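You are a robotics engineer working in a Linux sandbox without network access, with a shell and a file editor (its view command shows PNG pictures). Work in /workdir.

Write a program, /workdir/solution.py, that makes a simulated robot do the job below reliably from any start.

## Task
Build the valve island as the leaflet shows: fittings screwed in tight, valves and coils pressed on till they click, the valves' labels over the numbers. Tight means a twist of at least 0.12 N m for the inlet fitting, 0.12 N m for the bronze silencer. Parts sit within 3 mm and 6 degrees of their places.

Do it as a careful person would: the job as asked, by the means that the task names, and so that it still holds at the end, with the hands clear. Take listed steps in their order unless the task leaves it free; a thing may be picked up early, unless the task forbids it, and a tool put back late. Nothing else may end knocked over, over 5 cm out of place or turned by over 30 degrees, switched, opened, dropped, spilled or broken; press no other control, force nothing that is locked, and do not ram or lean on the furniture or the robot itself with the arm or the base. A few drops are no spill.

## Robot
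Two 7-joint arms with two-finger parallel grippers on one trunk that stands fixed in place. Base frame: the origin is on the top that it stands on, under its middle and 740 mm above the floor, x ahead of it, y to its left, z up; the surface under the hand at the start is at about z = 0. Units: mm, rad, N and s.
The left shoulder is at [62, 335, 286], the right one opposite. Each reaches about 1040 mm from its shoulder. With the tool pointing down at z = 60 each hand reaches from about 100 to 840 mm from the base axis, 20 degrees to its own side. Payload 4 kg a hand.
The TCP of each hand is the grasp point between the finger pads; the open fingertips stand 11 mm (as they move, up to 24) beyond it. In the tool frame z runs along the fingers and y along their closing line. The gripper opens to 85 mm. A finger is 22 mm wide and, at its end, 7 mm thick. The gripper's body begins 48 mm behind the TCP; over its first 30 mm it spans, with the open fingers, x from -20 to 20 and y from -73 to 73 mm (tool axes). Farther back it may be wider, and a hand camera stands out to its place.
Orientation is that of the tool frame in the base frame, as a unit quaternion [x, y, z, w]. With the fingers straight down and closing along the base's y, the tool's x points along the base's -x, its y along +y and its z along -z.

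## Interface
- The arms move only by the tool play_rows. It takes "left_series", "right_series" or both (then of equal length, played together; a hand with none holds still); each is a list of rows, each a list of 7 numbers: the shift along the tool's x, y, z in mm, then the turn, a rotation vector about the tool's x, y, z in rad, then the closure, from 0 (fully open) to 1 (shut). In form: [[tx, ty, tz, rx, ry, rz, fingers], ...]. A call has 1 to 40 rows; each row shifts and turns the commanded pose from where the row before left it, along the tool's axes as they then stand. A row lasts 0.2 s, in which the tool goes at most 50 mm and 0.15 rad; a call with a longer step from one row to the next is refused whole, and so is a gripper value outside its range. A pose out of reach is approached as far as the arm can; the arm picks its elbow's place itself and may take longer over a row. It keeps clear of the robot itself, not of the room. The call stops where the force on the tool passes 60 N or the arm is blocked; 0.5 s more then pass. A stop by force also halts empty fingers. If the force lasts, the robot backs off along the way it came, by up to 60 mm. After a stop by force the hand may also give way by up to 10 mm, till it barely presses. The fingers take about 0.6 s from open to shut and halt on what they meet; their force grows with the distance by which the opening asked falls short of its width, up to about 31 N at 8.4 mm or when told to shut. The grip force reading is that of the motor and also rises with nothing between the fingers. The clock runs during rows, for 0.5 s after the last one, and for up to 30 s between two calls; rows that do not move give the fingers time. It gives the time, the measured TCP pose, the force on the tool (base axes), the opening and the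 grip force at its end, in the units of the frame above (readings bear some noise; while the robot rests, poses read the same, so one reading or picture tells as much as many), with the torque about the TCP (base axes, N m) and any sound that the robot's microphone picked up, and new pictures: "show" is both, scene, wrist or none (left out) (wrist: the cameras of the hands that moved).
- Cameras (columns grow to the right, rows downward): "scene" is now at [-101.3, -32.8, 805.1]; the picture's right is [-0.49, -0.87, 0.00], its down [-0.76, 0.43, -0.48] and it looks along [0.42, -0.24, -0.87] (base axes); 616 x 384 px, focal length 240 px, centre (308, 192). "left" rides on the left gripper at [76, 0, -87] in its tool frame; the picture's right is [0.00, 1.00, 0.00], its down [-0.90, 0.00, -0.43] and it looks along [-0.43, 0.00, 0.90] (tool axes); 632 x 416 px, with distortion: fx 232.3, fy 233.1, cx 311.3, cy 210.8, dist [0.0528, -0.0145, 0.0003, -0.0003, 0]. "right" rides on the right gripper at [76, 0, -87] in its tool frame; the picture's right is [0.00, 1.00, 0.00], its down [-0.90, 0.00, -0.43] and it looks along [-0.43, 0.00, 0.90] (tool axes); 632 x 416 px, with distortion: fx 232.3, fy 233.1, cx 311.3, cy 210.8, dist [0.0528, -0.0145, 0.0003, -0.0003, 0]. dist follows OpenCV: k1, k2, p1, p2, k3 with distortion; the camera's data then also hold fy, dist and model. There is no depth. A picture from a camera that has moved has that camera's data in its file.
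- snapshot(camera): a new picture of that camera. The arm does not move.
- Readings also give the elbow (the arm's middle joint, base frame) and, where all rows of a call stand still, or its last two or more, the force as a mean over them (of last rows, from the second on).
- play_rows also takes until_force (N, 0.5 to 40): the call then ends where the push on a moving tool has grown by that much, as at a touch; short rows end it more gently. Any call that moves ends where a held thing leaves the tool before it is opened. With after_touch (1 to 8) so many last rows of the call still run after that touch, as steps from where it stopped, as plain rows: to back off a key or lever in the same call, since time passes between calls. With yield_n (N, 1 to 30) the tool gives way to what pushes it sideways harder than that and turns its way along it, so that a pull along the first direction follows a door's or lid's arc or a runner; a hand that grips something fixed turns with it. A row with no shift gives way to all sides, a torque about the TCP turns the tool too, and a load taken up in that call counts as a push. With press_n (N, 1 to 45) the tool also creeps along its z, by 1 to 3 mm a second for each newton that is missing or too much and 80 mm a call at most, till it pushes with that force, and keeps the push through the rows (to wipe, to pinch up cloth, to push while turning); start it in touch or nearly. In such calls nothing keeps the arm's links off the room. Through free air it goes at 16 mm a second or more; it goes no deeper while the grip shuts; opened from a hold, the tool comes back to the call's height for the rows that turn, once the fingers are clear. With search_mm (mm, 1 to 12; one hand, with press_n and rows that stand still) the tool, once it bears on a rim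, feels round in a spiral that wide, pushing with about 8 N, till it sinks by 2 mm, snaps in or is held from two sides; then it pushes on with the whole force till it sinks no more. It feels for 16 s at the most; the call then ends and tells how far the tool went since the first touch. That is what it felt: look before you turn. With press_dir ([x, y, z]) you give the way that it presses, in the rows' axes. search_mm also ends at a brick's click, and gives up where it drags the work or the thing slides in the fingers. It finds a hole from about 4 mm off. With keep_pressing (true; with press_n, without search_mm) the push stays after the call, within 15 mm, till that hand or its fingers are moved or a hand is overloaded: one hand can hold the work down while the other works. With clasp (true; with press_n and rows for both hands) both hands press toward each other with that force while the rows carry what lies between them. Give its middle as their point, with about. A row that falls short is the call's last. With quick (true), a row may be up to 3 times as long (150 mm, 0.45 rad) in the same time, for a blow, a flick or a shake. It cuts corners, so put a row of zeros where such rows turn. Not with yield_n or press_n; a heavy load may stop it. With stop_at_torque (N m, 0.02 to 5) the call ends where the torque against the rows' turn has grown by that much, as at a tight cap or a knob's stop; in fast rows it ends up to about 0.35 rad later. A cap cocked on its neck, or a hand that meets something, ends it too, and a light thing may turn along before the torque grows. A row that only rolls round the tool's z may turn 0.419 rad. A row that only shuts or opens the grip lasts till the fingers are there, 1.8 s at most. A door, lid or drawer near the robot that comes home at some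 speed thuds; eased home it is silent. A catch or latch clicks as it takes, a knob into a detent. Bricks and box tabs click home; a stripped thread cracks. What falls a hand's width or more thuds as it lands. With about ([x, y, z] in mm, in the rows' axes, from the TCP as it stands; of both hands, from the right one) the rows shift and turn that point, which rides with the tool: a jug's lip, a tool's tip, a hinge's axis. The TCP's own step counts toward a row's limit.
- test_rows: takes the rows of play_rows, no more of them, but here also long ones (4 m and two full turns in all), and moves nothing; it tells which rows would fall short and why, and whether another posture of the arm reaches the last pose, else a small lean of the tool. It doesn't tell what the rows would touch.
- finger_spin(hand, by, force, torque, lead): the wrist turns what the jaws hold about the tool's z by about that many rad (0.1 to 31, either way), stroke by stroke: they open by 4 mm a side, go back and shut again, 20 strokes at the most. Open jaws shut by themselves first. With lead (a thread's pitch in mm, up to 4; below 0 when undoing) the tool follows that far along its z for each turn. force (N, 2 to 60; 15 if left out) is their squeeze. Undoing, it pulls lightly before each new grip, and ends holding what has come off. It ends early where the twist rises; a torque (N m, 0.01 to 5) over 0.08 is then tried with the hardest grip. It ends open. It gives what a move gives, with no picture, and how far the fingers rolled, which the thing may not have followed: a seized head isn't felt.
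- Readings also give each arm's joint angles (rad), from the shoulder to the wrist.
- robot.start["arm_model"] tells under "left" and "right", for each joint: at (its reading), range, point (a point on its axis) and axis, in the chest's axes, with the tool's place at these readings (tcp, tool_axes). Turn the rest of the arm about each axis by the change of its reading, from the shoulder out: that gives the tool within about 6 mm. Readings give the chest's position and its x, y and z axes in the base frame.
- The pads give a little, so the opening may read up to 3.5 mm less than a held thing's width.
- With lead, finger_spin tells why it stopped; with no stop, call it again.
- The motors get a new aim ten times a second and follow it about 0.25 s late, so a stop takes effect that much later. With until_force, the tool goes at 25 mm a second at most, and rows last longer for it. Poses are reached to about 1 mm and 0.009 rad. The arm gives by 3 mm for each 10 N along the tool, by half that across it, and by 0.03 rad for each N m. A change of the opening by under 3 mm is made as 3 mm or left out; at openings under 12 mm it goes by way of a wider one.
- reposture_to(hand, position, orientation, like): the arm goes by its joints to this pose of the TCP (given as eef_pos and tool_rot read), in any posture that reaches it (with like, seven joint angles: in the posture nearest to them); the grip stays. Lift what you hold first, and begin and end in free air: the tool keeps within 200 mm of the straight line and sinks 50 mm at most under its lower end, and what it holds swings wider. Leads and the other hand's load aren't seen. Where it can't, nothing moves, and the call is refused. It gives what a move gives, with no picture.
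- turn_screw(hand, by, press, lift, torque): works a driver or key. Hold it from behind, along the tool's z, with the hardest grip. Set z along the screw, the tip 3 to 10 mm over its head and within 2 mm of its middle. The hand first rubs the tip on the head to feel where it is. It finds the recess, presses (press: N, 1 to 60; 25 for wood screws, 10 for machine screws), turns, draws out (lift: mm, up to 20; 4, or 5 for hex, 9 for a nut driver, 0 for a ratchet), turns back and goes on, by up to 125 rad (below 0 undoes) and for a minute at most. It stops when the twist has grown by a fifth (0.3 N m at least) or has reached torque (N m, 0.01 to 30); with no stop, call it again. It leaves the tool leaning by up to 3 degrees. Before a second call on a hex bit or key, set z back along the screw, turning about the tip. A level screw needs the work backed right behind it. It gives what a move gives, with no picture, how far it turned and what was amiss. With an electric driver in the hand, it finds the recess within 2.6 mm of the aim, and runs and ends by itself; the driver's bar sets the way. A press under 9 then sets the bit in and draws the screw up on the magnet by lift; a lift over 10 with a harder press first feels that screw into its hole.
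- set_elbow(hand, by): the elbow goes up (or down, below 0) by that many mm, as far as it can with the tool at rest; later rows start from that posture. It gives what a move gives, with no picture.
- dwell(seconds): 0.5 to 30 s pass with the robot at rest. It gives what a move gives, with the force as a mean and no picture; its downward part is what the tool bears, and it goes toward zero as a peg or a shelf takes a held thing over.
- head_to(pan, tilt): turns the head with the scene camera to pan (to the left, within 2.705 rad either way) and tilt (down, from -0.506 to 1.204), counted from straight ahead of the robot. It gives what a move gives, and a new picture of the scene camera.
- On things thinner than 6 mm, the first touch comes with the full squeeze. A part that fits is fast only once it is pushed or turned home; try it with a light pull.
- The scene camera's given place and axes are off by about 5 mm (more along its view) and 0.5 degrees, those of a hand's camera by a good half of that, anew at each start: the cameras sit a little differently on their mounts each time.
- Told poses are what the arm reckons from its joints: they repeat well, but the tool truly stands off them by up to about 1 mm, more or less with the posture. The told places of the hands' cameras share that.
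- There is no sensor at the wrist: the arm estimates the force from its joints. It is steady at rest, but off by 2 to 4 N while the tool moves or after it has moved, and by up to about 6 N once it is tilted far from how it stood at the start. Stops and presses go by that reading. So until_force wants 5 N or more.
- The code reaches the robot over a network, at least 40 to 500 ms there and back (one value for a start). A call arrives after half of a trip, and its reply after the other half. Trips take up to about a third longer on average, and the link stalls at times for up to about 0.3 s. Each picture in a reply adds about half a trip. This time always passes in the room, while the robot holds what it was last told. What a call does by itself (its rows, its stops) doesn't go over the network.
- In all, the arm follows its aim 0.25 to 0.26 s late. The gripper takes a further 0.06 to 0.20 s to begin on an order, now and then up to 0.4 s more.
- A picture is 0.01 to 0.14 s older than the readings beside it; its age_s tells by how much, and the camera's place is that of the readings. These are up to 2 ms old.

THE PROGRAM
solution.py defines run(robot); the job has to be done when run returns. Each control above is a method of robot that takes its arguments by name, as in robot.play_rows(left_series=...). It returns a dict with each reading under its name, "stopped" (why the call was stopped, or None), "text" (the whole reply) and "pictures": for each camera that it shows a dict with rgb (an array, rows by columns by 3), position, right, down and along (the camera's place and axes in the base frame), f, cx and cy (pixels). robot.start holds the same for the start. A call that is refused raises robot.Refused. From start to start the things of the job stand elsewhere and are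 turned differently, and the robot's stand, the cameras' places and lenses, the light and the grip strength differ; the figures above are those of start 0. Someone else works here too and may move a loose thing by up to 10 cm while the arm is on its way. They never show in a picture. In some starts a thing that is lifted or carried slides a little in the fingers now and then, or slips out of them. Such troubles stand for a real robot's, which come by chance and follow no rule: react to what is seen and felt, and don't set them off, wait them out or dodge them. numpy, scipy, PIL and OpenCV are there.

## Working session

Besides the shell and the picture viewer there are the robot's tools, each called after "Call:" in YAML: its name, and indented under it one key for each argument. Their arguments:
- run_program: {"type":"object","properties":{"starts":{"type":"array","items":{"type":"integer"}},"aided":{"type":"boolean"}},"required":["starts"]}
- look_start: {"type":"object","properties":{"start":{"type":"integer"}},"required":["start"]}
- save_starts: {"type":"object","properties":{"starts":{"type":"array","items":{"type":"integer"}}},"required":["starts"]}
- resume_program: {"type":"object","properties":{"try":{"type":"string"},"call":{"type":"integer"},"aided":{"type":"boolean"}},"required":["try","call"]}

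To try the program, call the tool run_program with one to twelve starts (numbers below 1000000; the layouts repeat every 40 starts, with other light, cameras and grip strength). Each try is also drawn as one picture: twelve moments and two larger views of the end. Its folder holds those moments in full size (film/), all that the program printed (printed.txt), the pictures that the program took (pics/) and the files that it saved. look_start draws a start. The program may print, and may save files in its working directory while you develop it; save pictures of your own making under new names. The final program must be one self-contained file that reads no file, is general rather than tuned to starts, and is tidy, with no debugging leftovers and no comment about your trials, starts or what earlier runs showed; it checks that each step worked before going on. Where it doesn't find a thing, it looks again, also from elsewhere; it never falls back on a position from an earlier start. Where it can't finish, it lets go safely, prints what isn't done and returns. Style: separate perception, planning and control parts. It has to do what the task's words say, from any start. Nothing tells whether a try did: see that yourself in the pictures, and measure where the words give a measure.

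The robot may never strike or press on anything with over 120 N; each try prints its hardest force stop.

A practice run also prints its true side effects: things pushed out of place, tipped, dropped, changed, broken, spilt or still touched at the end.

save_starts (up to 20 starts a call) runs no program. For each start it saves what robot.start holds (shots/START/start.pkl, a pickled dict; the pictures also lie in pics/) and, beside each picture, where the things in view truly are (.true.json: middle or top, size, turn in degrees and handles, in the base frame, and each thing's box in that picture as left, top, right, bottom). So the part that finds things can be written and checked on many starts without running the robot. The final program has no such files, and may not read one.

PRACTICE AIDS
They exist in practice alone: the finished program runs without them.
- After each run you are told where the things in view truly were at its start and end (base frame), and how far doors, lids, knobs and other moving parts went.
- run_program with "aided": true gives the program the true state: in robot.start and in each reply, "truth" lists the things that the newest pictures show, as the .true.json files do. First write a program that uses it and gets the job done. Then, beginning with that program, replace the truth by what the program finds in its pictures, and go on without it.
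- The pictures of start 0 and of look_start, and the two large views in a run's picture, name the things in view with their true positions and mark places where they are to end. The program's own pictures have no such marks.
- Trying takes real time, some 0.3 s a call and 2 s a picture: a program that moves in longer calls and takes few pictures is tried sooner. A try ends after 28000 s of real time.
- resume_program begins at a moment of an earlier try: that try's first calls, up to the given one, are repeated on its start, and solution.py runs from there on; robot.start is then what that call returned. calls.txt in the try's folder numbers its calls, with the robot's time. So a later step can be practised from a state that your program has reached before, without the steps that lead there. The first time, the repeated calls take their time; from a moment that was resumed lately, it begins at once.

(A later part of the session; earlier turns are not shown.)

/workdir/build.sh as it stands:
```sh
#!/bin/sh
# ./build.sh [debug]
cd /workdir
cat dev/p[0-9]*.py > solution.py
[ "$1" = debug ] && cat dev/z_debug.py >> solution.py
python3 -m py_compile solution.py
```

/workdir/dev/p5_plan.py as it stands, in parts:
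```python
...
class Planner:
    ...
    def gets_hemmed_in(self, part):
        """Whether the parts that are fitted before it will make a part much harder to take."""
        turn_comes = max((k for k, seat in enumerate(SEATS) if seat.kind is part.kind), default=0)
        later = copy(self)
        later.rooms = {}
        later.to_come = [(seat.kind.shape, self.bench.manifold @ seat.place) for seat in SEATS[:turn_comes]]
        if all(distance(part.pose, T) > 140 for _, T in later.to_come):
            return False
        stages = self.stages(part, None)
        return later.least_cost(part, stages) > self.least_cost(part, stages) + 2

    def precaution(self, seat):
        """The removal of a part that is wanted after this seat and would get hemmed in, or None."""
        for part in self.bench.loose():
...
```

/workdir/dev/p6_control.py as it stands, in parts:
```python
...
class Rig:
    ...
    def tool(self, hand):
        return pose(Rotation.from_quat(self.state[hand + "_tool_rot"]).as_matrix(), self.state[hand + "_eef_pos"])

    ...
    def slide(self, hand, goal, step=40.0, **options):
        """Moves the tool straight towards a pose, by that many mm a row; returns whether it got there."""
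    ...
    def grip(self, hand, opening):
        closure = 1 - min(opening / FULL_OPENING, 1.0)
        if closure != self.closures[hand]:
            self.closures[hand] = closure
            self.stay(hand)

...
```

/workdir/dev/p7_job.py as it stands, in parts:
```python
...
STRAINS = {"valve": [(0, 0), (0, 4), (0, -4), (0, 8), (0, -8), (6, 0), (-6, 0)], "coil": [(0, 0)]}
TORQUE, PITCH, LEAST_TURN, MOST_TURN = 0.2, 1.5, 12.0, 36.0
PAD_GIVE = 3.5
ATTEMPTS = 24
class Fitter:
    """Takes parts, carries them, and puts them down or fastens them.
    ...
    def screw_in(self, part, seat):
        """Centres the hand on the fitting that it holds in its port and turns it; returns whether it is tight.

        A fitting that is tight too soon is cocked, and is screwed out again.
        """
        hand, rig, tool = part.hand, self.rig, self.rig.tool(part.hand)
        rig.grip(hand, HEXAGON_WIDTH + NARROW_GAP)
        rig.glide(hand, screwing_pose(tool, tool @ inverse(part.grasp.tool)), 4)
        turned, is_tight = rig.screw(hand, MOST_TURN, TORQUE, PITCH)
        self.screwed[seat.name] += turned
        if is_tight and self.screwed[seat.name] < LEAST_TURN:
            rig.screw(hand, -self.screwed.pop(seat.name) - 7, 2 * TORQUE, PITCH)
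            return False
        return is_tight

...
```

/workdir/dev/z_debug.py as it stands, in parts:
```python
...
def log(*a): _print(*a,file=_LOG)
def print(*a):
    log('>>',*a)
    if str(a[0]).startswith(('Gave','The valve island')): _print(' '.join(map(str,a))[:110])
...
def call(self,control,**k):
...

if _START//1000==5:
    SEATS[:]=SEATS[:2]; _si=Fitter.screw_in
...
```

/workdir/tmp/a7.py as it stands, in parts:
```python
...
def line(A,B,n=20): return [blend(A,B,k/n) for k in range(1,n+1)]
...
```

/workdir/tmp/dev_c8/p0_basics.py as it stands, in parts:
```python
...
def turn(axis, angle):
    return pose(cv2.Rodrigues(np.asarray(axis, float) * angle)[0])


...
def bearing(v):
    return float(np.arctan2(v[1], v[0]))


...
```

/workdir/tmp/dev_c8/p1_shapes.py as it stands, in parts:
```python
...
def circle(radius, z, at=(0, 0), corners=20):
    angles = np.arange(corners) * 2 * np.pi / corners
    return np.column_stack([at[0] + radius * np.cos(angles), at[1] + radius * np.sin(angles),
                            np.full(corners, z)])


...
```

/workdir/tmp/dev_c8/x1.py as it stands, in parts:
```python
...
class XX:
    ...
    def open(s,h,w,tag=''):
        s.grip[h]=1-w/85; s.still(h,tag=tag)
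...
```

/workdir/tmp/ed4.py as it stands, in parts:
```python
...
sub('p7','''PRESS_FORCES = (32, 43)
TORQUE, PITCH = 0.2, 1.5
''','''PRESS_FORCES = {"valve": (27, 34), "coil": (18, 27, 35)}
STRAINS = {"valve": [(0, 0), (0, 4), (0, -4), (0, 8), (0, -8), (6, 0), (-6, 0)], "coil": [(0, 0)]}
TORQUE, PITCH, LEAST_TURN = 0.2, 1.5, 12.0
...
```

```bash
cd /workdir && ./build.sh debug && python3 - <<'E'
import numpy as np, cv2
img=np.full((520,1200,3),255,np.uint8)
for j,d in enumerate(['030_start5029','031_start5016']):
    L=[l.split(None,4) for l in open('runs/%s/log.txt'%d)]
    for l in L:
        if len(l)>4 and l[4].strip(): print(d,l)
    P=lambda a,m:(int(j*600+40+(a+1.3)*165),int(300-m*500))
    for m in np.arange(-.4,.6,.1): cv2.line(img,P(-1.3,m),P(1.9,m),(200,200,200)); cv2.putText(img,'%.1f'%m,(j*600+2,P(0,m)[1]),0,.4,(0,0,0))
    for a in np.arange(-1,2,.5): cv2.line(img,P(a,-.4),P(a,.55),(200,200,200)); cv2.putText(img,'%.1f'%a,P(a,-.43),0,.4,(0,0,0))
    for tag,c in (('undo',(255,0,0)),('do',(0,0,255)),('air-',(255,200,0)),('air+',(0,160,255))):
        for l in L:
            if l[0]==tag: cv2.circle(img,P(float(l[1]),float(l[2])),3,c,-1)
cv2.imwrite('tmp/tq.png',img)
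E
```

```text
030_start5029 ['start', '0.000', '-0.04', '22.8', "[('inlet ', 11.0)]  \n"]
030_start5029 ['undo', '-1.193', '-0.08', '22.8', "[('inlet ', 79.0)]  \n"]
030_start5029 ['do', '-0.595', '0.05', '22.8', "[('inlet ', 45.0)]  \n"]
030_start5029 ['do', '-0.002', '0.18', '22.8', "[('inlet ', 11.0)]  \n"]
030_start5029 ['do', '0.600', '0.03', '22.8', "[('inlet ', 5.0)]  \n"]
030_start5029 ['do', '1.194', '0.25', '22.8', "[('inlet ', 5.0)]  \n"]
030_start5029 ['do', '1.796', '0.13', '22.8', "[('inlet ', 5.0)]  \n"]
030_start5029 ['end', '1.799', '0.1', '22.8', "[('inlet ', 5.0)]  \n"]
031_start5016 ['start', '0.000', '0.04', '22.9', "[('inlet ', 38.0)]  \n"]
031_start5016 ['undo', '-1.196', '-0.01', '22.9', "[('inlet ', 38.0)]  \n"]
031_start5016 ['do', '-0.598', '0.08', '22.9', "[('inlet ', 38.0)]  \n"]
031_start5016 ['do', '-0.008', '0.47', '22.9', "[('inlet ', 38.0)]  \n"]
031_start5016 ['do', '0.590', '0.23', '22.9', "[('inlet ', 38.0)]  \n"]
031_start5016 ['do', '1.187', '0.4', '22.9', "[('inlet ', 38.0)]  \n"]
031_start5016 ['do', '1.795', '-0.07', '22.9', "[('inlet ', 38.0)]  \n"]
031_start5016 ['end', '1.797', '-0.07', '22.9', "[('inlet ', 38.0)]  \n"]
```

View /workdir/tmp/tq.png

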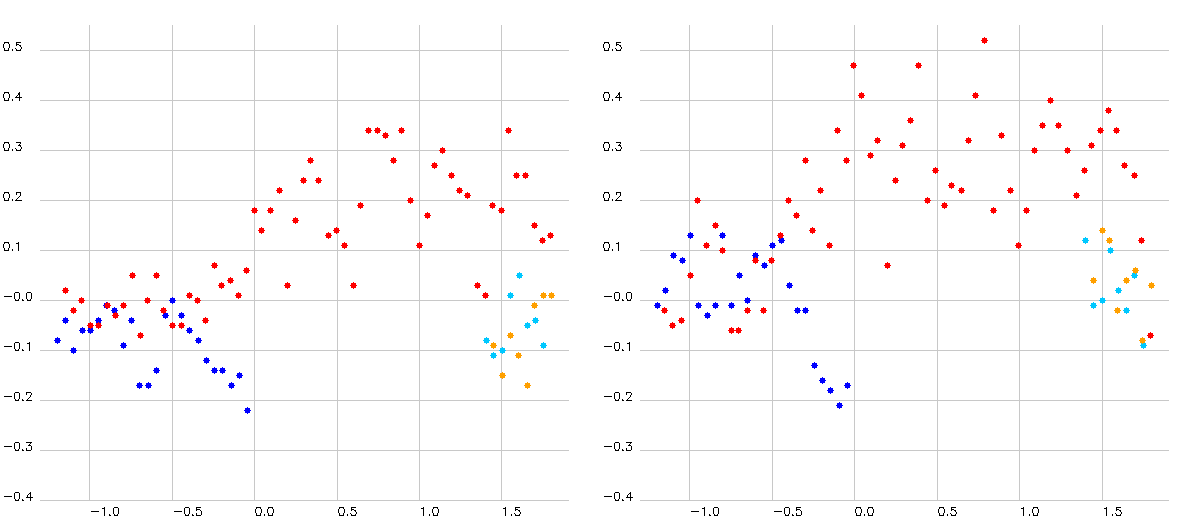

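```bash
cd /workdir && python3 - <<'E'
import sys; sys.path.insert(0,'tmp'); from sub import sub
sub('p7','''TORQUE, PITCH, LEAST_TURN, MOST_TURN = 0.2, 1.5, 12.0, 36.0
''','''TORQUE, PITCH = 0.2, 1.5
LEAST_TURN, MOST_TURN, FINAL_TURN = 12.0, 36.0, 0.15
''')
sub('p7','''        A fitting that is tight too soon is cocked, and is screwed out again.
        """''','''        A fitting that is tight too soon is cocked, and is screwed out again. The arm only
        estimates the twist, so a tight one is turned a little further.
        """''')
sub('p7','''            return False
        return is_tight
''','''            return False
        if is_tight:
            rig.grip(hand, 0)
            rig.slide(hand, rig.aims[hand] @ turn(Z, FINAL_TURN))
        return is_tight
''')
s=open('dev/z_debug.py').read()
s=s[:s.index('if _START//1000==5:')]
s+='''
_si=Fitter.screw_in; _sc=Rig.screw
def _tw(rig,h,tag):
    r=rig.call('play_rows',**{h+'_series':[[0]*6+[rig.closures[h]]]*2},show='both'); c=rig.tool(h)[:3,3]
    log('TWIST',tag,r[h+'_moment'][2],r[h+'_grip_force'],'roll %.3f'%bearing(rig.tool(h)[:3,0]),[(t['name'][:6],t['yaw']) for t in r.get('truth',[]) if np.hypot(*(t['centre']-c)[:2])<8],r.get('heard'))
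def screw_in(self,part,seat):
    ok=_si(self,part,seat); _tw(self.rig,part.hand,'after'); return ok
def screw(self,h,*a):
    r=_sc(self,h,*a); _tw(self,h,'before'); return r
Fitter.screw_in=screw_in; Rig.screw=screw
'''
open('dev/z_debug.py','w').write(s)
E
./build.sh debug
```

```text
(no output)
```

Call:
run_program:
  starts: [79,114,111,110,121,127,135,123,125,126,132,133]
  aided: true

```text
start 79: the program ran to its end; ended at 1742 s after 560 calls; force stops 2, the hardest at 64 N; side effects: none; picture: runs/032_start79/film.png
truly, at the start (base frame, mm): red valve middle [145.0, 232.0, 10.0], turned -127.0 degrees; white valve middle [229.0, 407.0, 10.0], turned 14.0 degrees; blue valve middle [335.0, 339.0, 10.0], turned 26.0 degrees; yellow valve middle [374.0, 203.0, 10.0], turned -146.0 degrees; green valve middle [461.0, 460.0, 10.0], turned -12.0 degrees; orange valve middle [398.0, 263.0, 10.0], turned -137.0 degrees; solenoid coil middle [200.0, -100.0, 11.0], turned 162.0 degrees; solenoid coil middle [241.0, -205.0, 11.0], turned -53.0 degrees; solenoid coil middle [14.0, -187.0, 11.0], turned -7.0 degrees; solenoid coil middle [119.0, 134.0, 11.0], turned 164.0 degrees; solenoid coil middle [164.0, 35.0, 11.0], turned -12.0 degrees; solenoid coil middle [428.0, -32.0, 11.0], turned -139.0 degrees; solenoid coil middle [341.0, 139.0, 11.0], turned 128.0 degrees; solenoid coil middle [509.0, -184.0, 11.0], turned 92.0 degrees; solenoid coil middle [365.0, 22.0, 11.0], turned 166.0 degrees; inlet fitting middle [149.0, -133.0, 12.0], turned 107.0 degrees
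truly, at the end (base frame, mm): red valve middle [145.0, 232.0, 10.0], turned -127.0 degrees; white valve middle [229.0, 407.0, 10.0], turned 14.0 degrees; blue valve middle [335.0, 339.0, 10.0], turned 26.0 degrees; yellow valve middle [374.0, 203.0, 10.0], turned -146.0 degrees; green valve middle [461.0, 460.0, 10.0], turned -12.0 degrees; orange valve middle [398.0, 263.0, 10.0], turned -137.0 degrees; solenoid coil middle [200.0, -100.0, 11.0], turned 162.0 degrees; solenoid coil middle [241.0, -205.0, 11.0], turned -53.0 degrees; solenoid coil middle [14.0, -187.0, 11.0], turned -7.0 degrees; solenoid coil middle [119.0, 134.0, 11.0], turned 164.0 degrees; solenoid coil middle [164.0, 35.0, 11.0], turned -12.0 degrees; solenoid coil middle [368.0, -83.0, 11.0], turned 141.0 degrees; solenoid coil middle [341.0, 139.0, 11.0], turned 128.0 degrees; solenoid coil middle [595.0, -415.0, 11.0], turned -176.0 degrees; solenoid coil middle [341.0, 29.0, 11.0], turned 151.0 degrees; inlet fitting middle [265.0, 213.0, 40.0], turned -62.0 degrees
Gave up: too many setbacks with the silencer 2

start 114: the program ran to its end; ended at 1705 s after 713 calls; force stops 0; side effects: none; picture: runs/032_start114/film.png
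truly, at the start (base frame, mm): red valve middle [138.0, 246.0, 10.0], turned -41.0 degrees; white valve middle [332.0, 285.0, 10.0], turned -114.0 degrees; blue valve middle [357.0, -144.0, 10.0], turned -59.0 degrees; yellow valve middle [390.0, 4.0, 10.0], turned 74.0 degrees; green valve middle [407.0, 130.0, 10.0], turned -82.0 degrees; orange valve middle [458.0, 219.0, 10.0], turned -141.0 degrees; solenoid coil middle [190.0, -94.0, 11.0], turned 169.0 degrees; solenoid coil middle [384.0, -462.0, 11.0], turned -177.0 degrees; solenoid coil middle [305.0, -296.0, 11.0], turned 116.0 degrees; solenoid coil middle [170.0, -39.0, 11.0], turned 174.0 degrees; solenoid coil middle [438.0, -195.0, 11.0], turned 160.0 degrees; solenoid coil middle [309.0, -466.0, 11.0], turned 26.0 degrees; solenoid coil middle [201.0, -415.0, 11.0], turned -63.0 degrees; solenoid coil middle [490.0, -457.0, 11.0], turned 164.0 degrees; inlet fitting middle [435.0, -87.0, 12.0], turned -172.0 degrees; bronze silencer middle [608.0, -369.0, 11.0], turned -78.0 degrees
truly, at the end (base frame, mm): red valve middle [265.0, 65.0, 54.0], turned -90.0 degrees; white valve middle [265.0, 27.0, 54.0], turned -90.0 degrees; blue valve middle [265.0, -11.0, 54.0], turned -90.0 degrees; yellow valve middle [265.0, -49.0, 54.0], turned -90.0 degrees; green valve middle [265.0, -87.0, 54.0], turned -90.0 degrees; orange valve middle [265.0, -124.0, 54.0], turned -90.0 degrees; solenoid coil middle [292.0, 65.0, 67.0], turned 110.0 degrees; solenoid coil middle [292.0, -124.0, 67.0], turned -177.0 degrees; solenoid coil middle [292.0, -11.0, 67.0], turned -155.0 degrees; solenoid coil middle [238.0, 65.0, 67.0], turned 174.0 degrees; solenoid coil middle [292.0, 27.0, 67.0], turned -139.0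 degrees; solenoid coil middle [292.0, -49.0, 67.0], turned -174.0 degrees; solenoid coil middle [292.0, -87.0, 67.0], turned 116.0 degrees; solenoid coil middle [238.0, -11.0, 67.0], turned 87.0 degrees; solenoid coil middle [238.0, -125.0, 67.0], turned 165.0 degrees; inlet fitting middle [265.0, 113.0, 40.0], turned -45.0 degrees
The valve island is built.

start 111: the program ran to its end; ended at 1834 s after 740 calls; force stops 0; side effects: none; picture: runs/032_start111/film.png
truly, at the start (base frame, mm): red valve middle [553.0, 315.0, 10.0], turned 123.0 degrees; white valve middle [405.0, 90.0, 10.0], turned 28.0 degrees; blue valve middle [174.0, 4.0, 10.0], turned 41.0 degrees; yellow valve middle [192.0, 146.0, 10.0], turned 65.0 degrees; green valve middle [443.0, 216.0, 10.0], turned -168.0 degrees; orange valve middle [248.0, 324.0, 10.0], turned -60.0 degrees; solenoid coil middle [390.0, -130.0, 11.0], turned 12.0 degrees; solenoid coil middle [212.0, -344.0, 11.0], turned 120.0 degrees; solenoid coil middle [275.0, -289.0, 11.0], turned 109.0 degrees; solenoid coil middle [373.0, -295.0, 11.0], turned 24.0 degrees; solenoid coil middle [141.0, -299.0, 11.0], turned 86.0 degrees; solenoid coil middle [516.0, -422.0, 11.0], turned -102.0 degrees; solenoid coil middle [376.0, -173.0, 11.0], turned 11.0 degrees; solenoid coil middle [133.0, -229.0, 11.0], turned -128.0 degrees; solenoid coil middle [325.0, -47.0, 11.0], turned 62.0 degrees; inlet fitting middle [395.0, 22.0, 12.0], turned -177.0 degrees
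truly, at the end (base frame, mm): red valve middle [265.0, 65.0, 54.0], turned -90.0 degrees; white valve middle [265.0, 27.0, 54.0], turned -90.0 degrees; blue valve middle [265.0, -11.0, 54.0], turned -91.0 degrees; yellow valve middle [265.0, -49.0, 54.0], turned -90.0 degrees; green valve middle [265.0, -87.0, 54.0], turned -90.0 degrees; orange valve middle [265.0, -125.0, 54.0], turned -90.0 degrees; solenoid coil middle [238.0, 65.0, 67.0], turned 41.0 degrees; solenoid coil middle [292.0, -125.0, 67.0], turned -180.0 degrees; solenoid coil middle [238.0, -11.0, 67.0], turned 78.0 degrees; solenoid coil middle [292.0, -87.0, 67.0], turned -36.0 degrees; solenoid coil middle [292.0, -49.0, 67.0], turned 116.0 degrees; solenoid coil middle [238.0, -125.0, 67.0], turned 26.0 degrees; solenoid coil middle [292.0, 27.0, 67.0], turned 40.0 degrees; solenoid coil middle [292.0, -11.0, 67.0], turned -38.0 degrees; solenoid coil middle [292.0, 65.0, 67.0], turned 63.0 degrees; inlet fitting middle [265.0, 113.0, 40.0], turned -179.0 degrees
The valve island is built.

start 110: the program ran to its end; ended at 1598 s after 715 calls; force stops 0; side effects: none; picture: runs/032_start110/film.png
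truly, at the start (base frame, mm): red valve middle [200.0, 424.0, 10.0], turned -145.0 degrees; white valve middle [320.0, 532.0, 10.0], turned -1.0 degrees; blue valve middle [391.0, 217.0, 10.0], turned 102.0 degrees; yellow valve middle [375.0, 320.0, 10.0], turned -147.0 degrees; green valve middle [171.0, 265.0, 10.0], turned 75.0 degrees; orange valve middle [113.0, 539.0, 10.0], turned 3.0 degrees; solenoid coil middle [606.0, -43.0, 11.0], turned -111.0 degrees; solenoid coil middle [110.0, 56.0, 11.0], turned 52.0 degrees; solenoid coil middle [273.0, -258.0, 11.0], turned 102.0 degrees; solenoid coil middle [335.0, -123.0, 11.0], turned 58.0 degrees; solenoid coil middle [169.0, 96.0, 11.0], turned 180.0 degrees; solenoid coil middle [427.0, 11.0, 11.0], turned 105.0 degrees; solenoid coil middle [272.0, -46.0, 11.0], turned 90.0 degrees; solenoid coil middle [349.0, 132.0, 11.0], turned 23.0 degrees; solenoid coil middle [98.0, -243.0, 11.0], turned 149.0 degrees; inlet fitting middle [469.0, -180.0, 12.0], turned 36.0 degrees
truly, at the end (base frame, mm): red valve middle [265.0, 265.0, 54.0], turned -90.0 degrees; white valve middle [265.0, 227.0, 54.0], turned -90.0 degrees; blue valve middle [265.0, 189.0, 54.0], turned -90.0 degrees; yellow valve middle [265.0, 151.0, 54.0], turned -90.0 degrees; green valve middle [265.0, 113.0, 54.0], turned -90.0 degrees; orange valve middle [265.0, 75.0, 54.0], turned -90.0 degrees; solenoid coil middle [292.0, 113.0, 67.0], turned -171.0 degrees; solenoid coil middle [292.0, 227.0, 67.0], turned 21.0 degrees; solenoid coil middle [292.0, 75.0, 67.0], turned 162.0 degrees; solenoid coil middle [292.0, 151.0, 67.0], turned 119.0 degrees; solenoid coil middle [292.0, 265.0, 67.0], turned -180.0 degrees; solenoid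 coil middle [292.0, 189.0, 67.0], turned 135.0 degrees; solenoid coil middle [238.0, 189.0, 67.0], turned 150.0 degrees; solenoid coil middle [238.0, 265.0, 67.0], turned 53.0 degrees; solenoid coil middle [238.0, 75.0, 67.0], turned 118.0 degrees; inlet fitting middle [265.0, 313.0, 40.0], turned 31.0 degrees
The valve island is built.

start 121: the program ran to its end; ended at 1886 s after 768 calls; force stops 0; side effects: none; picture: runs/032_start121/film.png
truly, at the start (base frame, mm): red valve middle [319.0, 300.0, 10.0], turned -143.0 degrees; white valve middle [169.0, 385.0, 10.0], turned 111.0 degrees; blue valve middle [158.0, 158.0, 24.0], turned 0.0 degrees; yellow valve middle [399.0, 56.0, 10.0], turned 102.0 degrees; green valve middle [395.0, 389.0, 10.0], turned 7.0 degrees; orange valve middle [498.0, 404.0, 10.0], turned -64.0 degrees; solenoid coil middle [-19.0, -211.0, 11.0], turned -104.0 degrees; solenoid coil middle [219.0, -384.0, 11.0], turned 66.0 degrees; solenoid coil middle [205.0, -214.0, 11.0], turned -16.0 degrees; solenoid coil middle [280.0, -248.0, 11.0], turned 145.0 degrees; solenoid coil middle [146.0, -59.0, 11.0], turned 177.0 degrees; solenoid coil middle [307.0, -297.0, 11.0], turned -74.0 degrees; solenoid coil middle [278.0, -81.0, 11.0], turned 128.0 degrees; solenoid coil middle [274.0, -19.0, 11.0], turned 123.0 degrees; solenoid coil middle [315.0, -168.0, 11.0], turned 152.0 degrees; inlet fitting middle [390.0, -22.0, 12.0], turned -41.0 degrees
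truly, at the end (base frame, mm): red valve middle [215.0, 115.0, 54.0], turned -90.0 degrees; white valve middle [215.0, 77.0, 54.0], turned -90.0 degrees; blue valve middle [215.0, 39.0, 54.0], turned -90.0 degrees; yellow valve middle [215.0, 1.0, 54.0], turned -90.0 degrees; green valve middle [215.0, -37.0, 54.0], turned -90.0 degrees; orange valve middle [215.0, -75.0, 54.0], turned -90.0 degrees; solenoid coil middle [242.0, -75.0, 67.0], turned -73.0 degrees; solenoid coil middle [188.0, -75.0, 67.0], turned 33.0 degrees; solenoid coil middle [188.0, 39.0, 67.0], turned -45.0 degrees; solenoid coil middle [242.0, 2.0, 67.0], turned 174.0 degrees; solenoid coil middle [242.0, 77.0, 67.0], turned 88.0 degrees; solenoid coil middle [242.0, -37.0, 67.0], turned -45.0 degrees; solenoid coil middle [242.0, 115.0, 67.0], turned 128.0 degrees; solenoid coil middle [188.0, 115.0, 67.0], turned 123.0 degrees; solenoid coil middle [242.0, 39.0, 67.0], turned 152.0 degrees; inlet fitting middle [215.0, 163.0, 40.0], turned 147.0 degrees
The valve island is built.

start 127: the program ran to its end; ended at 1996 s after 921 calls; force stops 0; side effects: none; picture: runs/032_start127/film.png
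truly, at the start (base frame, mm): red valve middle [347.0, -373.0, 10.0], turned -54.0 degrees; white valve middle [273.0, -110.0, 10.0], turned -96.0 degrees; blue valve middle [422.0, -258.0, 10.0], turned 2.0 degrees; yellow valve middle [207.0, 47.0, 10.0], turned -30.0 degrees; green valve middle [95.0, -241.0, 10.0], turned -173.0 degrees; orange valve middle [73.0, -98.0, 10.0], turned 55.0 degrees; solenoid coil middle [232.0, -857.0, 11.0], turned -30.0 degrees; solenoid coil middle [327.0, -702.0, 11.0], turned -16.0 degrees; solenoid coil middle [591.0, -656.0, 11.0], turned 64.0 degrees; solenoid coil middle [328.0, -532.0, 11.0], turned -112.0 degrees; solenoid coil middle [86.0, -671.0, 11.0], turned 126.0 degrees; solenoid coil middle [491.0, -829.0, 11.0], turned 8.0 degrees; solenoid coil middle [352.0, -584.0, 11.0], turned 94.0 degrees; solenoid coil middle [135.0, -611.0, 11.0], turned -145.0 degrees; solenoid coil middle [328.0, -819.0, 11.0], turned -36.0 degrees; inlet fitting middle [224.0, -786.0, 12.0], turned -6.0 degrees
truly, at the end (base frame, mm): red valve middle [265.0, -335.0, 54.0], turned -90.0 degrees; white valve middle [265.0, -373.0, 54.0], turned -90.0 degrees; blue valve middle [265.0, -411.0, 54.0], turned -90.0 degrees; yellow valve middle [265.0, -449.0, 54.0], turned -90.0 degrees; green valve middle [265.0, -487.0, 54.0], turned -90.0 degrees; orange valve middle [265.0, -525.0, 54.0], turned -90.0 degrees; solenoid coil middle [292.0, -525.0, 67.0], turned 29.0 degrees; solenoid coil middle [292.0, -411.0, 67.0], turned -16.0 degrees; solenoid coil middle [538.0, -660.0, 11.0], turned 128.0 degrees; solenoid coil middle [292.0, -335.0, 67.0], turned -111.0 degrees; solenoid coil middle [238.0, -411.0, 67.0], turned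 124.0 degrees; solenoid coil middle [292.0, -487.0, 67.0], turned 97.0 degrees; solenoid coil middle [238.0, -335.0, 67.0], turned 95.0 degrees; solenoid coil middle [292.0, -373.0, 67.0], turned -115.0 degrees; solenoid coil middle [292.0, -449.0, 67.0], turned 53.0 degrees; inlet fitting middle [265.0, -287.0, 40.0], turned 29.0 degrees
Gave up: too many setbacks with the front coil at station 6

start 135: the program ran to its end; ended at 1799 s after 668 calls; force stops 0; side effects: none; picture: runs/032_start135/film.png
truly, at the start (base frame, mm): red valve middle [86.0, 64.0, 10.0], turned -40.0 degrees; white valve middle [248.0, 385.0, 10.0], turned 145.0 degrees; yellow valve middle [403.0, 356.0, 10.0], turned -87.0 degrees; green valve middle [428.0, 175.0, 10.0], turned -30.0 degrees; orange valve middle [74.0, 217.0, 10.0], turned -134.0 degrees; solenoid coil middle [182.0, 2.0, 11.0], turned -42.0 degrees; solenoid coil middle [295.0, -254.0, 11.0], turned -102.0 degrees; solenoid coil middle [360.0, -43.0, 11.0], turned 71.0 degrees; solenoid coil middle [191.0, -306.0, 11.0], turned 43.0 degrees; solenoid coil middle [102.0, -107.0, 11.0], turned 137.0 degrees; solenoid coil middle [291.0, -300.0, 11.0], turned 94.0 degrees; solenoid coil middle [332.0, 27.0, 11.0], turned -19.0 degrees; solenoid coil middle [365.0, -211.0, 11.0], turned 146.0 degrees; solenoid coil middle [400.0, -5.0, 11.0], turned 0.0 degrees; inlet fitting middle [347.0, 78.0, 12.0], turned 101.0 degrees; bronze silencer middle [106.0, -208.0, 11.0], turned 179.0 degrees
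truly, at the end (base frame, mm): red valve middle [265.0, 115.0, 54.0], turned -90.0 degrees; white valve middle [265.0, 77.0, 54.0], turned -90.0 degrees; blue valve middle [265.0, 39.0, 54.0], turned -90.0 degrees; yellow valve middle [265.0, 1.0, 54.0], turned -90.0 degrees; green valve middle [265.0, -37.0, 54.0], turned -90.0 degrees; orange valve middle [265.0, -75.0, 54.0], turned -90.0 degrees; solenoid coil middle [292.0, 77.0, 67.0], turned -100.0 degrees; solenoid coil middle [292.0, -37.0, 67.0], turned -73.0 degrees; solenoid coil middle [292.0, 115.0, 67.0], turned 72.0 degrees; solenoid coil middle [238.0, -75.0, 67.0], turned 43.0 degrees; solenoid coil middle [238.0, 39.0, 67.0], turned 166.0 degrees; solenoid coil middle [292.0, -75.0, 67.0], turned 154.0 degrees; solenoid coil middle [238.0, 115.0, 67.0], turned -49.0 degrees; solenoid coil middle [292.0, 1.0, 67.0], turned 176.0 degrees; solenoid coil middle [292.0, 39.0, 67.0], turned 0.0 degrees; inlet fitting middle [265.0, 163.0, 40.0], turned 34.0 degrees
The valve island is built.

start 123: the program ran to its end; ended at 1858 s after 712 calls; force stops 0; side effects: none; picture: runs/032_start123/film.png
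truly, at the start (base frame, mm): red valve middle [170.0, 275.0, 10.0], turned -142.0 degrees; white valve middle [444.0, 177.0, 10.0], turned -142.0 degrees; blue valve middle [355.0, 438.0, 10.0], turned 133.0 degrees; yellow valve middle [260.0, 289.0, 10.0], turned 109.0 degrees; green valve middle [448.0, 311.0, 10.0], turned -140.0 degrees; orange valve middle [229.0, 396.0, 10.0], turned 103.0 degrees; solenoid coil middle [455.0, -41.0, 11.0], turned -129.0 degrees; solenoid coil middle [580.0, -183.0, 11.0], turned -111.0 degrees; solenoid coil middle [382.0, -112.0, 11.0], turned 68.0 degrees; solenoid coil middle [421.0, 47.0, 11.0], turned -172.0 degrees; solenoid coil middle [210.0, -249.0, 11.0], turned -119.0 degrees; solenoid coil middle [181.0, 43.0, 11.0], turned -74.0 degrees; solenoid coil middle [355.0, 192.0, 11.0], turned -132.0 degrees; solenoid coil middle [116.0, 13.0, 11.0], turned 64.0 degrees; solenoid coil middle [337.0, -1.0, 11.0], turned -99.0 degrees; inlet fitting middle [192.0, -159.0, 12.0], turned 143.0 degrees
truly, at the end (base frame, mm): red valve middle [265.0, 165.0, 54.0], turned -90.0 degrees; white valve middle [265.0, 127.0, 54.0], turned -90.0 degrees; blue valve middle [265.0, 89.0, 54.0], turned -90.0 degrees; yellow valve middle [265.0, 51.0, 54.0], turned -90.0 degrees; green valve middle [265.0, 13.0, 54.0], turned -90.0 degrees; orange valve middle [265.0, -25.0, 54.0], turned -90.0 degrees; solenoid coil middle [292.0, 51.0, 67.0], turned -100.0 degrees; solenoid coil middle [238.0, -25.0, 67.0], turned -82.0 degrees; solenoid coil middle [292.0, 13.0, 67.0], turned 67.0 degrees; solenoid coil middle [292.0, 89.0, 67.0], turned -142.0 degrees; solenoid coil middle [292.0, -25.0, 67.0], turned -89.0 degrees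; solenoid coil middle [292.0, 127.0, 67.0], turned -14.0 degrees; solenoid coil middle [238.0, 165.0, 67.0], turned 168.0 degrees; solenoid coil middle [238.0, 89.0, 67.0], turned 64.0 degrees; solenoid coil middle [292.0, 165.0, 67.0], turned -70.0 degrees; inlet fitting middle [265.0, 213.0, 40.0], turned 179.0 degrees
The valve island is built.

start 125: the program ran to its end; ended at 1724 s after 647 calls; force stops 0; side effects: none; picture: runs/032_start125/film.png
truly, at the start (base frame, mm): red valve middle [375.0, 294.0, 10.0], turned -76.0 degrees; white valve middle [107.0, 104.0, 10.0], turned -131.0 degrees; blue valve middle [214.0, 478.0, 10.0], turned 38.0 degrees; yellow valve middle [445.0, 52.0, 10.0], turned -132.0 degrees; green valve middle [215.0, 319.0, 10.0], turned -99.0 degrees; orange valve middle [496.0, 352.0, 10.0], turned -39.0 degrees; solenoid coil middle [148.0, -133.0, 11.0], turned 178.0 degrees; solenoid coil middle [180.0, -373.0, 11.0], turned 41.0 degrees; solenoid coil middle [146.0, -290.0, 11.0], turned 167.0 degrees; solenoid coil middle [307.0, -119.0, 11.0], turned 11.0 degrees; solenoid coil middle [342.0, -176.0, 11.0], turned 40.0 degrees; solenoid coil middle [605.0, -207.0, 11.0], turned -137.0 degrees; solenoid coil middle [179.0, -213.0, 11.0], turned 19.0 degrees; solenoid coil middle [451.0, -24.0, 11.0], turned -90.0 degrees; solenoid coil middle [308.0, -264.0, 11.0], turned -123.0 degrees; inlet fitting middle [247.0, -202.0, 12.0], turned -106.0 degrees
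truly, at the end (base frame, mm): red valve middle [265.0, 165.0, 54.0], turned -90.0 degrees; white valve middle [265.0, 127.0, 54.0], turned -90.0 degrees; blue valve middle [28.0, -205.0, 10.0], turned 34.0 degrees; yellow valve middle [445.0, 52.0, 10.0], turned -132.0 degrees; green valve middle [215.0, 319.0, 10.0], turned -99.0 degrees; orange valve middle [496.0, 352.0, 10.0], turned -39.0 degrees; solenoid coil middle [148.0, -133.0, 11.0], turned 178.0 degrees; solenoid coil middle [180.0, -373.0, 11.0], turned 41.0 degrees; solenoid coil middle [146.0, -290.0, 11.0], turned 167.0 degrees; solenoid coil middle [307.0, -119.0, 11.0], turned 11.0 degrees; solenoid coil middle [342.0, -176.0, 11.0], turned 40.0 degrees; solenoid coil middle [605.0, -207.0, 11.0], turned -137.0 degrees; solenoid coil middle [179.0, -213.0, 11.0], turned 19.0 degrees; solenoid coil middle [451.0, -24.0, 11.0], turned -90.0 degrees; solenoid coil middle [308.0, -264.0, 11.0], turned -123.0 degrees; inlet fitting middle [265.0, 213.0, 40.0], turned -149.0 degrees
Gave up: too many setbacks with the blue valve at station 3

start 126: the program ran to its end; ended at 1581 s after 673 calls; force stops 0; side effects: none; picture: runs/032_start126/film.png
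truly, at the start (base frame, mm): red valve middle [199.0, 444.0, 10.0], turned -7.0 degrees; white valve middle [355.0, 475.0, 10.0], turned 88.0 degrees; blue valve middle [359.0, 161.0, 10.0], turned 156.0 degrees; yellow valve middle [426.0, 312.0, 10.0], turned -164.0 degrees; green valve middle [79.0, 146.0, 10.0], turned 100.0 degrees; orange valve middle [246.0, 311.0, 10.0], turned 50.0 degrees; solenoid coil middle [108.0, 18.0, 11.0], turned 160.0 degrees; solenoid coil middle [155.0, -309.0, 11.0], turned 79.0 degrees; solenoid coil middle [218.0, -130.0, 11.0], turned -150.0 degrees; solenoid coil middle [374.0, 58.0, 11.0], turned -27.0 degrees; solenoid coil middle [334.0, -104.0, 11.0], turned -7.0 degrees; solenoid coil middle [159.0, -11.0, 11.0], turned -66.0 degrees; solenoid coil middle [464.0, -355.0, 11.0], turned -141.0 degrees; solenoid coil middle [238.0, -216.0, 11.0], turned -83.0 degrees; solenoid coil middle [78.0, -78.0, 11.0], turned 18.0 degrees; inlet fitting middle [73.0, -180.0, 12.0], turned 6.0 degrees
truly, at the end (base frame, mm): red valve middle [265.0, 165.0, 54.0], turned -90.0 degrees; white valve middle [265.0, 127.0, 54.0], turned -90.0 degrees; blue valve middle [265.0, 89.0, 54.0], turned -90.0 degrees; yellow valve middle [265.0, 51.0, 54.0], turned -90.0 degrees; green valve middle [265.0, 13.0, 54.0], turned -91.0 degrees; orange valve middle [265.0, -25.0, 54.0], turned -90.0 degrees; solenoid coil middle [292.0, 89.0, 67.0], turned 129.0 degrees; solenoid coil middle [292.0, -25.0, 67.0], turned 135.0 degrees; solenoid coil middle [238.0, 89.0, 67.0], turned -123.0 degrees; solenoid coil middle [238.0, 165.0, 67.0], turned -87.0 degrees; solenoid coil middle [292.0, 165.0, 67.0], turned 22.0 degrees; solenoid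 coil middle [292.0, 127.0, 67.0], turned 55.0 degrees; solenoid coil middle [238.0, -25.0, 67.0], turned -78.0 degrees; solenoid coil middle [292.0, 13.0, 67.0], turned -53.0 degrees; solenoid coil middle [292.0, 51.0, 67.0], turned 78.0 degrees; inlet fitting middle [265.0, 213.0, 40.0], turned -178.0 degrees
The valve island is built.

start 132: the program ran to its end; ended at 1800 s after 732 calls; force stops 0; side effects: none; picture: runs/032_start132/film.png
truly, at the start (base frame, mm): red valve middle [168.0, 213.0, 10.0], turned -112.0 degrees; white valve middle [379.0, 85.0, 10.0], turned -11.0 degrees; blue valve middle [126.0, 41.0, 10.0], turned 2.0 degrees; yellow valve middle [431.0, -77.0, 10.0], turned -99.0 degrees; green valve middle [219.0, 71.0, 10.0], turned -160.0 degrees; orange valve middle [391.0, 189.0, 10.0], turned -160.0 degrees; solenoid coil middle [461.0, -183.0, 11.0], turned 122.0 degrees; solenoid coil middle [327.0, -46.0, 11.0], turned 65.0 degrees; solenoid coil middle [183.0, -55.0, 11.0], turned 113.0 degrees; solenoid coil middle [284.0, -492.0, 11.0], turned 106.0 degrees; solenoid coil middle [208.0, -296.0, 11.0], turned -92.0 degrees; solenoid coil middle [344.0, -444.0, 11.0], turned -76.0 degrees; solenoid coil middle [353.0, -183.0, 11.0], turned -23.0 degrees; solenoid coil middle [420.0, -228.0, 11.0], turned 89.0 degrees; solenoid coil middle [138.0, -220.0, 11.0], turned 30.0 degrees; inlet fitting middle [280.0, -374.0, 12.0], turned -58.0 degrees
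truly, at the end (base frame, mm): red valve middle [265.0, -35.0, 54.0], turned -90.0 degrees; white valve middle [265.0, -73.0, 54.0], turned -90.0 degrees; blue valve middle [265.0, -111.0, 54.0], turned -90.0 degrees; yellow valve middle [265.0, -149.0, 54.0], turned -90.0 degrees; green valve middle [265.0, -187.0, 54.0], turned -90.0 degrees; orange valve middle [265.0, -225.0, 54.0], turned -90.0 degrees; solenoid coil middle [292.0, -111.0, 67.0], turned 59.0 degrees; solenoid coil middle [238.0, -35.0, 67.0], turned 68.0 degrees; solenoid coil middle [292.0, -73.0, 67.0], turned 82.0 degrees; solenoid coil middle [238.0, -225.0, 67.0], turned 137.0 degrees; solenoid coil middle [292.0, -187.0, 67.0], turned -62.0 degrees; solenoid coil middle [292.0, -225.0, 67.0], turned -108.0 degrees; solenoid coil middle [292.0, -35.0, 67.0], turned 5.0 degrees; solenoid coil middle [238.0, -110.0, 67.0], turned 90.0 degrees; solenoid coil middle [292.0, -149.0, 67.0], turned 60.0 degrees; inlet fitting middle [265.0, 13.0, 40.0], turned -150.0 degrees
The valve island is built.

start 133: the program ran to its end; ended at 1709 s after 742 calls; force stops 0; side effects: none; picture: runs/032_start133/film.png
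truly, at the start (base frame, mm): red valve middle [364.0, 184.0, 10.0], turned -178.0 degrees; white valve middle [432.0, 83.0, 10.0], turned -178.0 degrees; blue valve middle [398.0, 286.0, 10.0], turned -102.0 degrees; yellow valve middle [346.0, -10.0, 10.0], turned -25.0 degrees; green valve middle [102.0, 134.0, 10.0], turned 180.0 degrees; orange valve middle [190.0, 282.0, 10.0], turned -1.0 degrees; solenoid coil middle [432.0, 20.0, 11.0], turned 59.0 degrees; solenoid coil middle [518.0, -240.0, 11.0], turned -21.0 degrees; solenoid coil middle [331.0, -86.0, 11.0], turned 111.0 degrees; solenoid coil middle [192.0, -295.0, 11.0], turned -4.0 degrees; solenoid coil middle [125.0, -264.0, 11.0], turned -168.0 degrees; solenoid coil middle [306.0, -259.0, 11.0], turned 158.0 degrees; solenoid coil middle [427.0, -157.0, 11.0], turned -73.0 degrees; solenoid coil middle [395.0, -86.0, 11.0], turned 174.0 degrees; solenoid coil middle [161.0, -79.0, 11.0], turned -92.0 degrees; inlet fitting middle [364.0, -144.0, 12.0], turned 152.0 degrees
truly, at the end (base frame, mm): red valve middle [265.0, 65.0, 54.0], turned -90.0 degrees; white valve middle [265.0, 27.0, 54.0], turned -90.0 degrees; blue valve middle [265.0, -11.0, 54.0], turned -90.0 degrees; yellow valve middle [265.0, -49.0, 54.0], turned -90.0 degrees; green valve middle [265.0, -87.0, 54.0], turned -90.0 degrees; orange valve middle [265.0, -125.0, 54.0], turned -90.0 degrees; solenoid coil middle [238.0, 65.0, 67.0], turned 89.0 degrees; solenoid coil middle [238.0, -125.0, 67.0], turned 8.0 degrees; solenoid coil middle [292.0, 65.0, 67.0], turned 140.0 degrees; solenoid coil middle [292.0, -87.0, 67.0], turned -4.0 degrees; solenoid coil middle [292.0, -125.0, 67.0], turned -138.0 degrees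; solenoid coil middle [292.0, -49.0, 67.0], turned 127.0 degrees; solenoid coil middle [238.0, -11.0, 67.0], turned -43.0 degrees; solenoid coil middle [292.0, -11.0, 67.0], turned 173.0 degrees; solenoid coil middle [292.0, 27.0, 67.0], turned -61.0 degrees; inlet fitting middle [265.0, 113.0, 40.0], turned -32.0 degrees
The valve island is built.
```

```bash
cd /workdir; grep -E '^(TAKE|PUT|>>|SEARCH|TWIST)|FALLEN|HEMMED|force on the tool pass|60 N' runs/032_start79/log.txt | cut -c1-200 | uniq -c | head -120
```

```text
      1 TAKE inlet fitting [ 153.4 -149.8   11.5] z[-0.29, 0.96, 0.0] x-163 right tool [ 141.1 -109.4   32.2] z[0.12, -0.4, -0.91] x107 w 19 16 -> upright [ 430.4 -163.     4. ] label inf cpu 29
      1 PUT inlet fitting [ 429.7 -163.6    4. ] z[0.0, 0.0, 1.0] x-60 tool [ 439.3 -180.4   46.2] z[-0.45, 0.79, -0.42] x120 None
      1 TAKE inlet fitting [ 430.3 -162.1    4. ] z[0.0, 0.0, 1.0] x-33 right tool [ 430.3 -162.1   39.2] z[0.0, 0.0, -1.0] x150 w 23 16 -> seat [265.2 213.1  22. ] label inf cpu 33
      1 PUT inlet fitting [264.1 212.7  22. ] z[0.0, 0.0, 1.0] x-0 tool [264. 213.  56.] z[0.0, -0.0, -1.0] x150 inlet fitting
      1 TWIST before 0.05 0.0 roll 0.547 [('inlet ', -59.0)] None
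      1 TWIST after 0.12 39.7 roll 0.401 [('inlet ', -62.0)] None
      1 >> The inlet fitting is fitted.
      1 TAKE silencer [372.6  92.4  13.9] z[0.33, -0.93, -0.12] x31 right tool [383.3  62.7  27.8] z[-0.18, 0.5, -0.85] x-70 w 23 16 -> upright [ 430.3 -218.     4. ] label inf cpu 39
      1 PUT silencer [ 430.6 -217.3    4. ] z[0.0, 0.0, 1.0] x90 tool [ 430.8 -199.8   33.8] z[-0.0, -0.91, -0.42] x-90 None
      1 TAKE silencer [ 429.2 -216.6    4. ] z[0.0, 0.0, 1.0] x114 right tool [ 429.2 -216.6   39.2] z[0.0, 0.0, -1.0] x-90 w 23 16 -> seat [289.4 -73.   22. ] label inf cpu 44
      1 PUT silencer [288.4 -72.1  22. ] z[0.0, 0.0, 1.0] x60 tool [288.6 -72.1  57.1] z[0.0, -0.0, -1.0] x-30 silencer 1
      1 TWIST before -0.07 0.0 roll -0.495 [] None
      1 TWIST after -0.01 39.8 roll -0.643 [] None
      1 >> The silencer 1 is fitted.
      1 TAKE silencer [ 322.  -384.3   13.9] z[0.95, -0.28, -0.12] x88 right tool [ 354.8 -394.1   27. ] z[-0.64, 0.19, -0.74] x-17 w 23 16 -> upright [ 430.3 -218.     4. ] label inf cpu 48
      1 PUT silencer [ 430.4 -217.4    4. ] z[0.0, 0.0, 1.0] x90 tool [ 430.4 -200.2   36.4] z[0.0, -0.82, -0.57] x-90 None
      1 TAKE silencer [ 429.7 -217.     4. ] z[0.0, 0.0, 1.0] x114 right tool [ 429.7 -217.    39.2] z[0.0, 0.0, -1.0] x-90 w 23 16 -> seat [239.4 -72.9  22. ] label inf cpu 50
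      1 >> Setback: the right hand fell short: stopped in row 4 (right hand): the held thing left the tool; the commanded pose is now the measured one
      1 SEARCH silencer
      1     FALLEN silencer [264.6 -14.9  45. ] []
      1     FALLEN silencer [265.  155.1  45. ] []
      1 SEARCH silencer
      1 TAKE silencer [ 458.1 -206.9   13.9] z[-0.54, 0.84, -0.12] x-120 right tool [ 464.9 -217.4   39. ] z[-0.17, 0.26, -0.95] x-57 w 12 7 -> lying [ 342.2 -194.9   13.9] label inf cpu 95
      1 >> Setback: the silencer is not where it was
      2 SEARCH silencer
      1 TAKE silencer [ 453.9 -228.6   13.9] z[-0.51, 0.85, -0.12] x-123 right tool [ 460.3 -239.3   39. ] z[-0.16, 0.27, -0.95] x-59 w 12 7 -> lying [ 352.2 -194.9   13.9] label inf cpu 106
      1 >> Setback: the silencer is not where it was
      1 SEARCH silencer
      1     FALLEN silencer [264.6 -14.9  45. ] []
      1     FALLEN silencer [265.  155.1  45. ] []
      1     FALLEN silencer [ 430.3 -218.     4. ] []
      1   372 1297 repo r [640.3  47.1 225. ] w 84.8 F [1.3, -1.0, 1.6] stopped (right hand): the force on the tool passed its limit at 64 N (the readings are from after the stop); the commanded pose is
      1   390 1353 repo l [ 563.  -361.5  270.7] w 86.0 F [4.1, 2.8, 2.5] stopped (left hand): the force on the tool passed its limit at 64 N (the readings are from after the stop); the commanded pose is 
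      1 SEARCH silencer
      1     FALLEN silencer [264.6 -14.9  45. ] []
      1     FALLEN silencer [265.  155.1  45. ] []
      1 SEARCH coil
      1 SEARCH silencer
      1 TAKE silencer [ 457.3 -207.6   13.9] z[-0.5, 0.86, -0.12] x-106 right tool [ 463.6 -218.4   39. ] z[-0.16, 0.27, -0.95] x120 w 12 7 -> lying [ 342.2 -194.9   13.9] label inf cpu 294
      1 >> Setback: the silencer wants another grasp
      1 TAKE coil [ 461.6 -250.9    0. ] z[0.0, 0.0, 1.0] x-15 right tool [ 461.6 -250.9   36.2] z[0.0, 0.0, -1.0] x180 w 22 7 -> upright [ 595. -415.    0.] label inf cpu 298
      1 PUT coil [ 595. -415.    0.] z[0.0, 0.0, 1.0] x-60 tool [ 595.  -415.    36.6] z[0.0, -0.0, -1.0] x120 None
      1 SEARCH coil
      1 TAKE coil [ 509.  -183.7    0. ] z[0.0, 0.0, 1.0] x7 right tool [ 509.  -183.7   31.2] z[0.0, 0.0, -1.0] x150 w 22 16 -> upright [ 515. -395.    0.] label inf cpu 303
      1 >> Setback: the coil is not where it was
      1 SEARCH coil
     17 >> Setback: no silencer can be brought to its seat
      1 >> Gave up: too many setbacks with the silencer 2
      1 >> Not done: silencer 2, red valve at station 1, white valve at station 2, blue valve at station 3, yellow valve at station 4, green valve at station 5, orange valve at station 6, rear coil at station
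```

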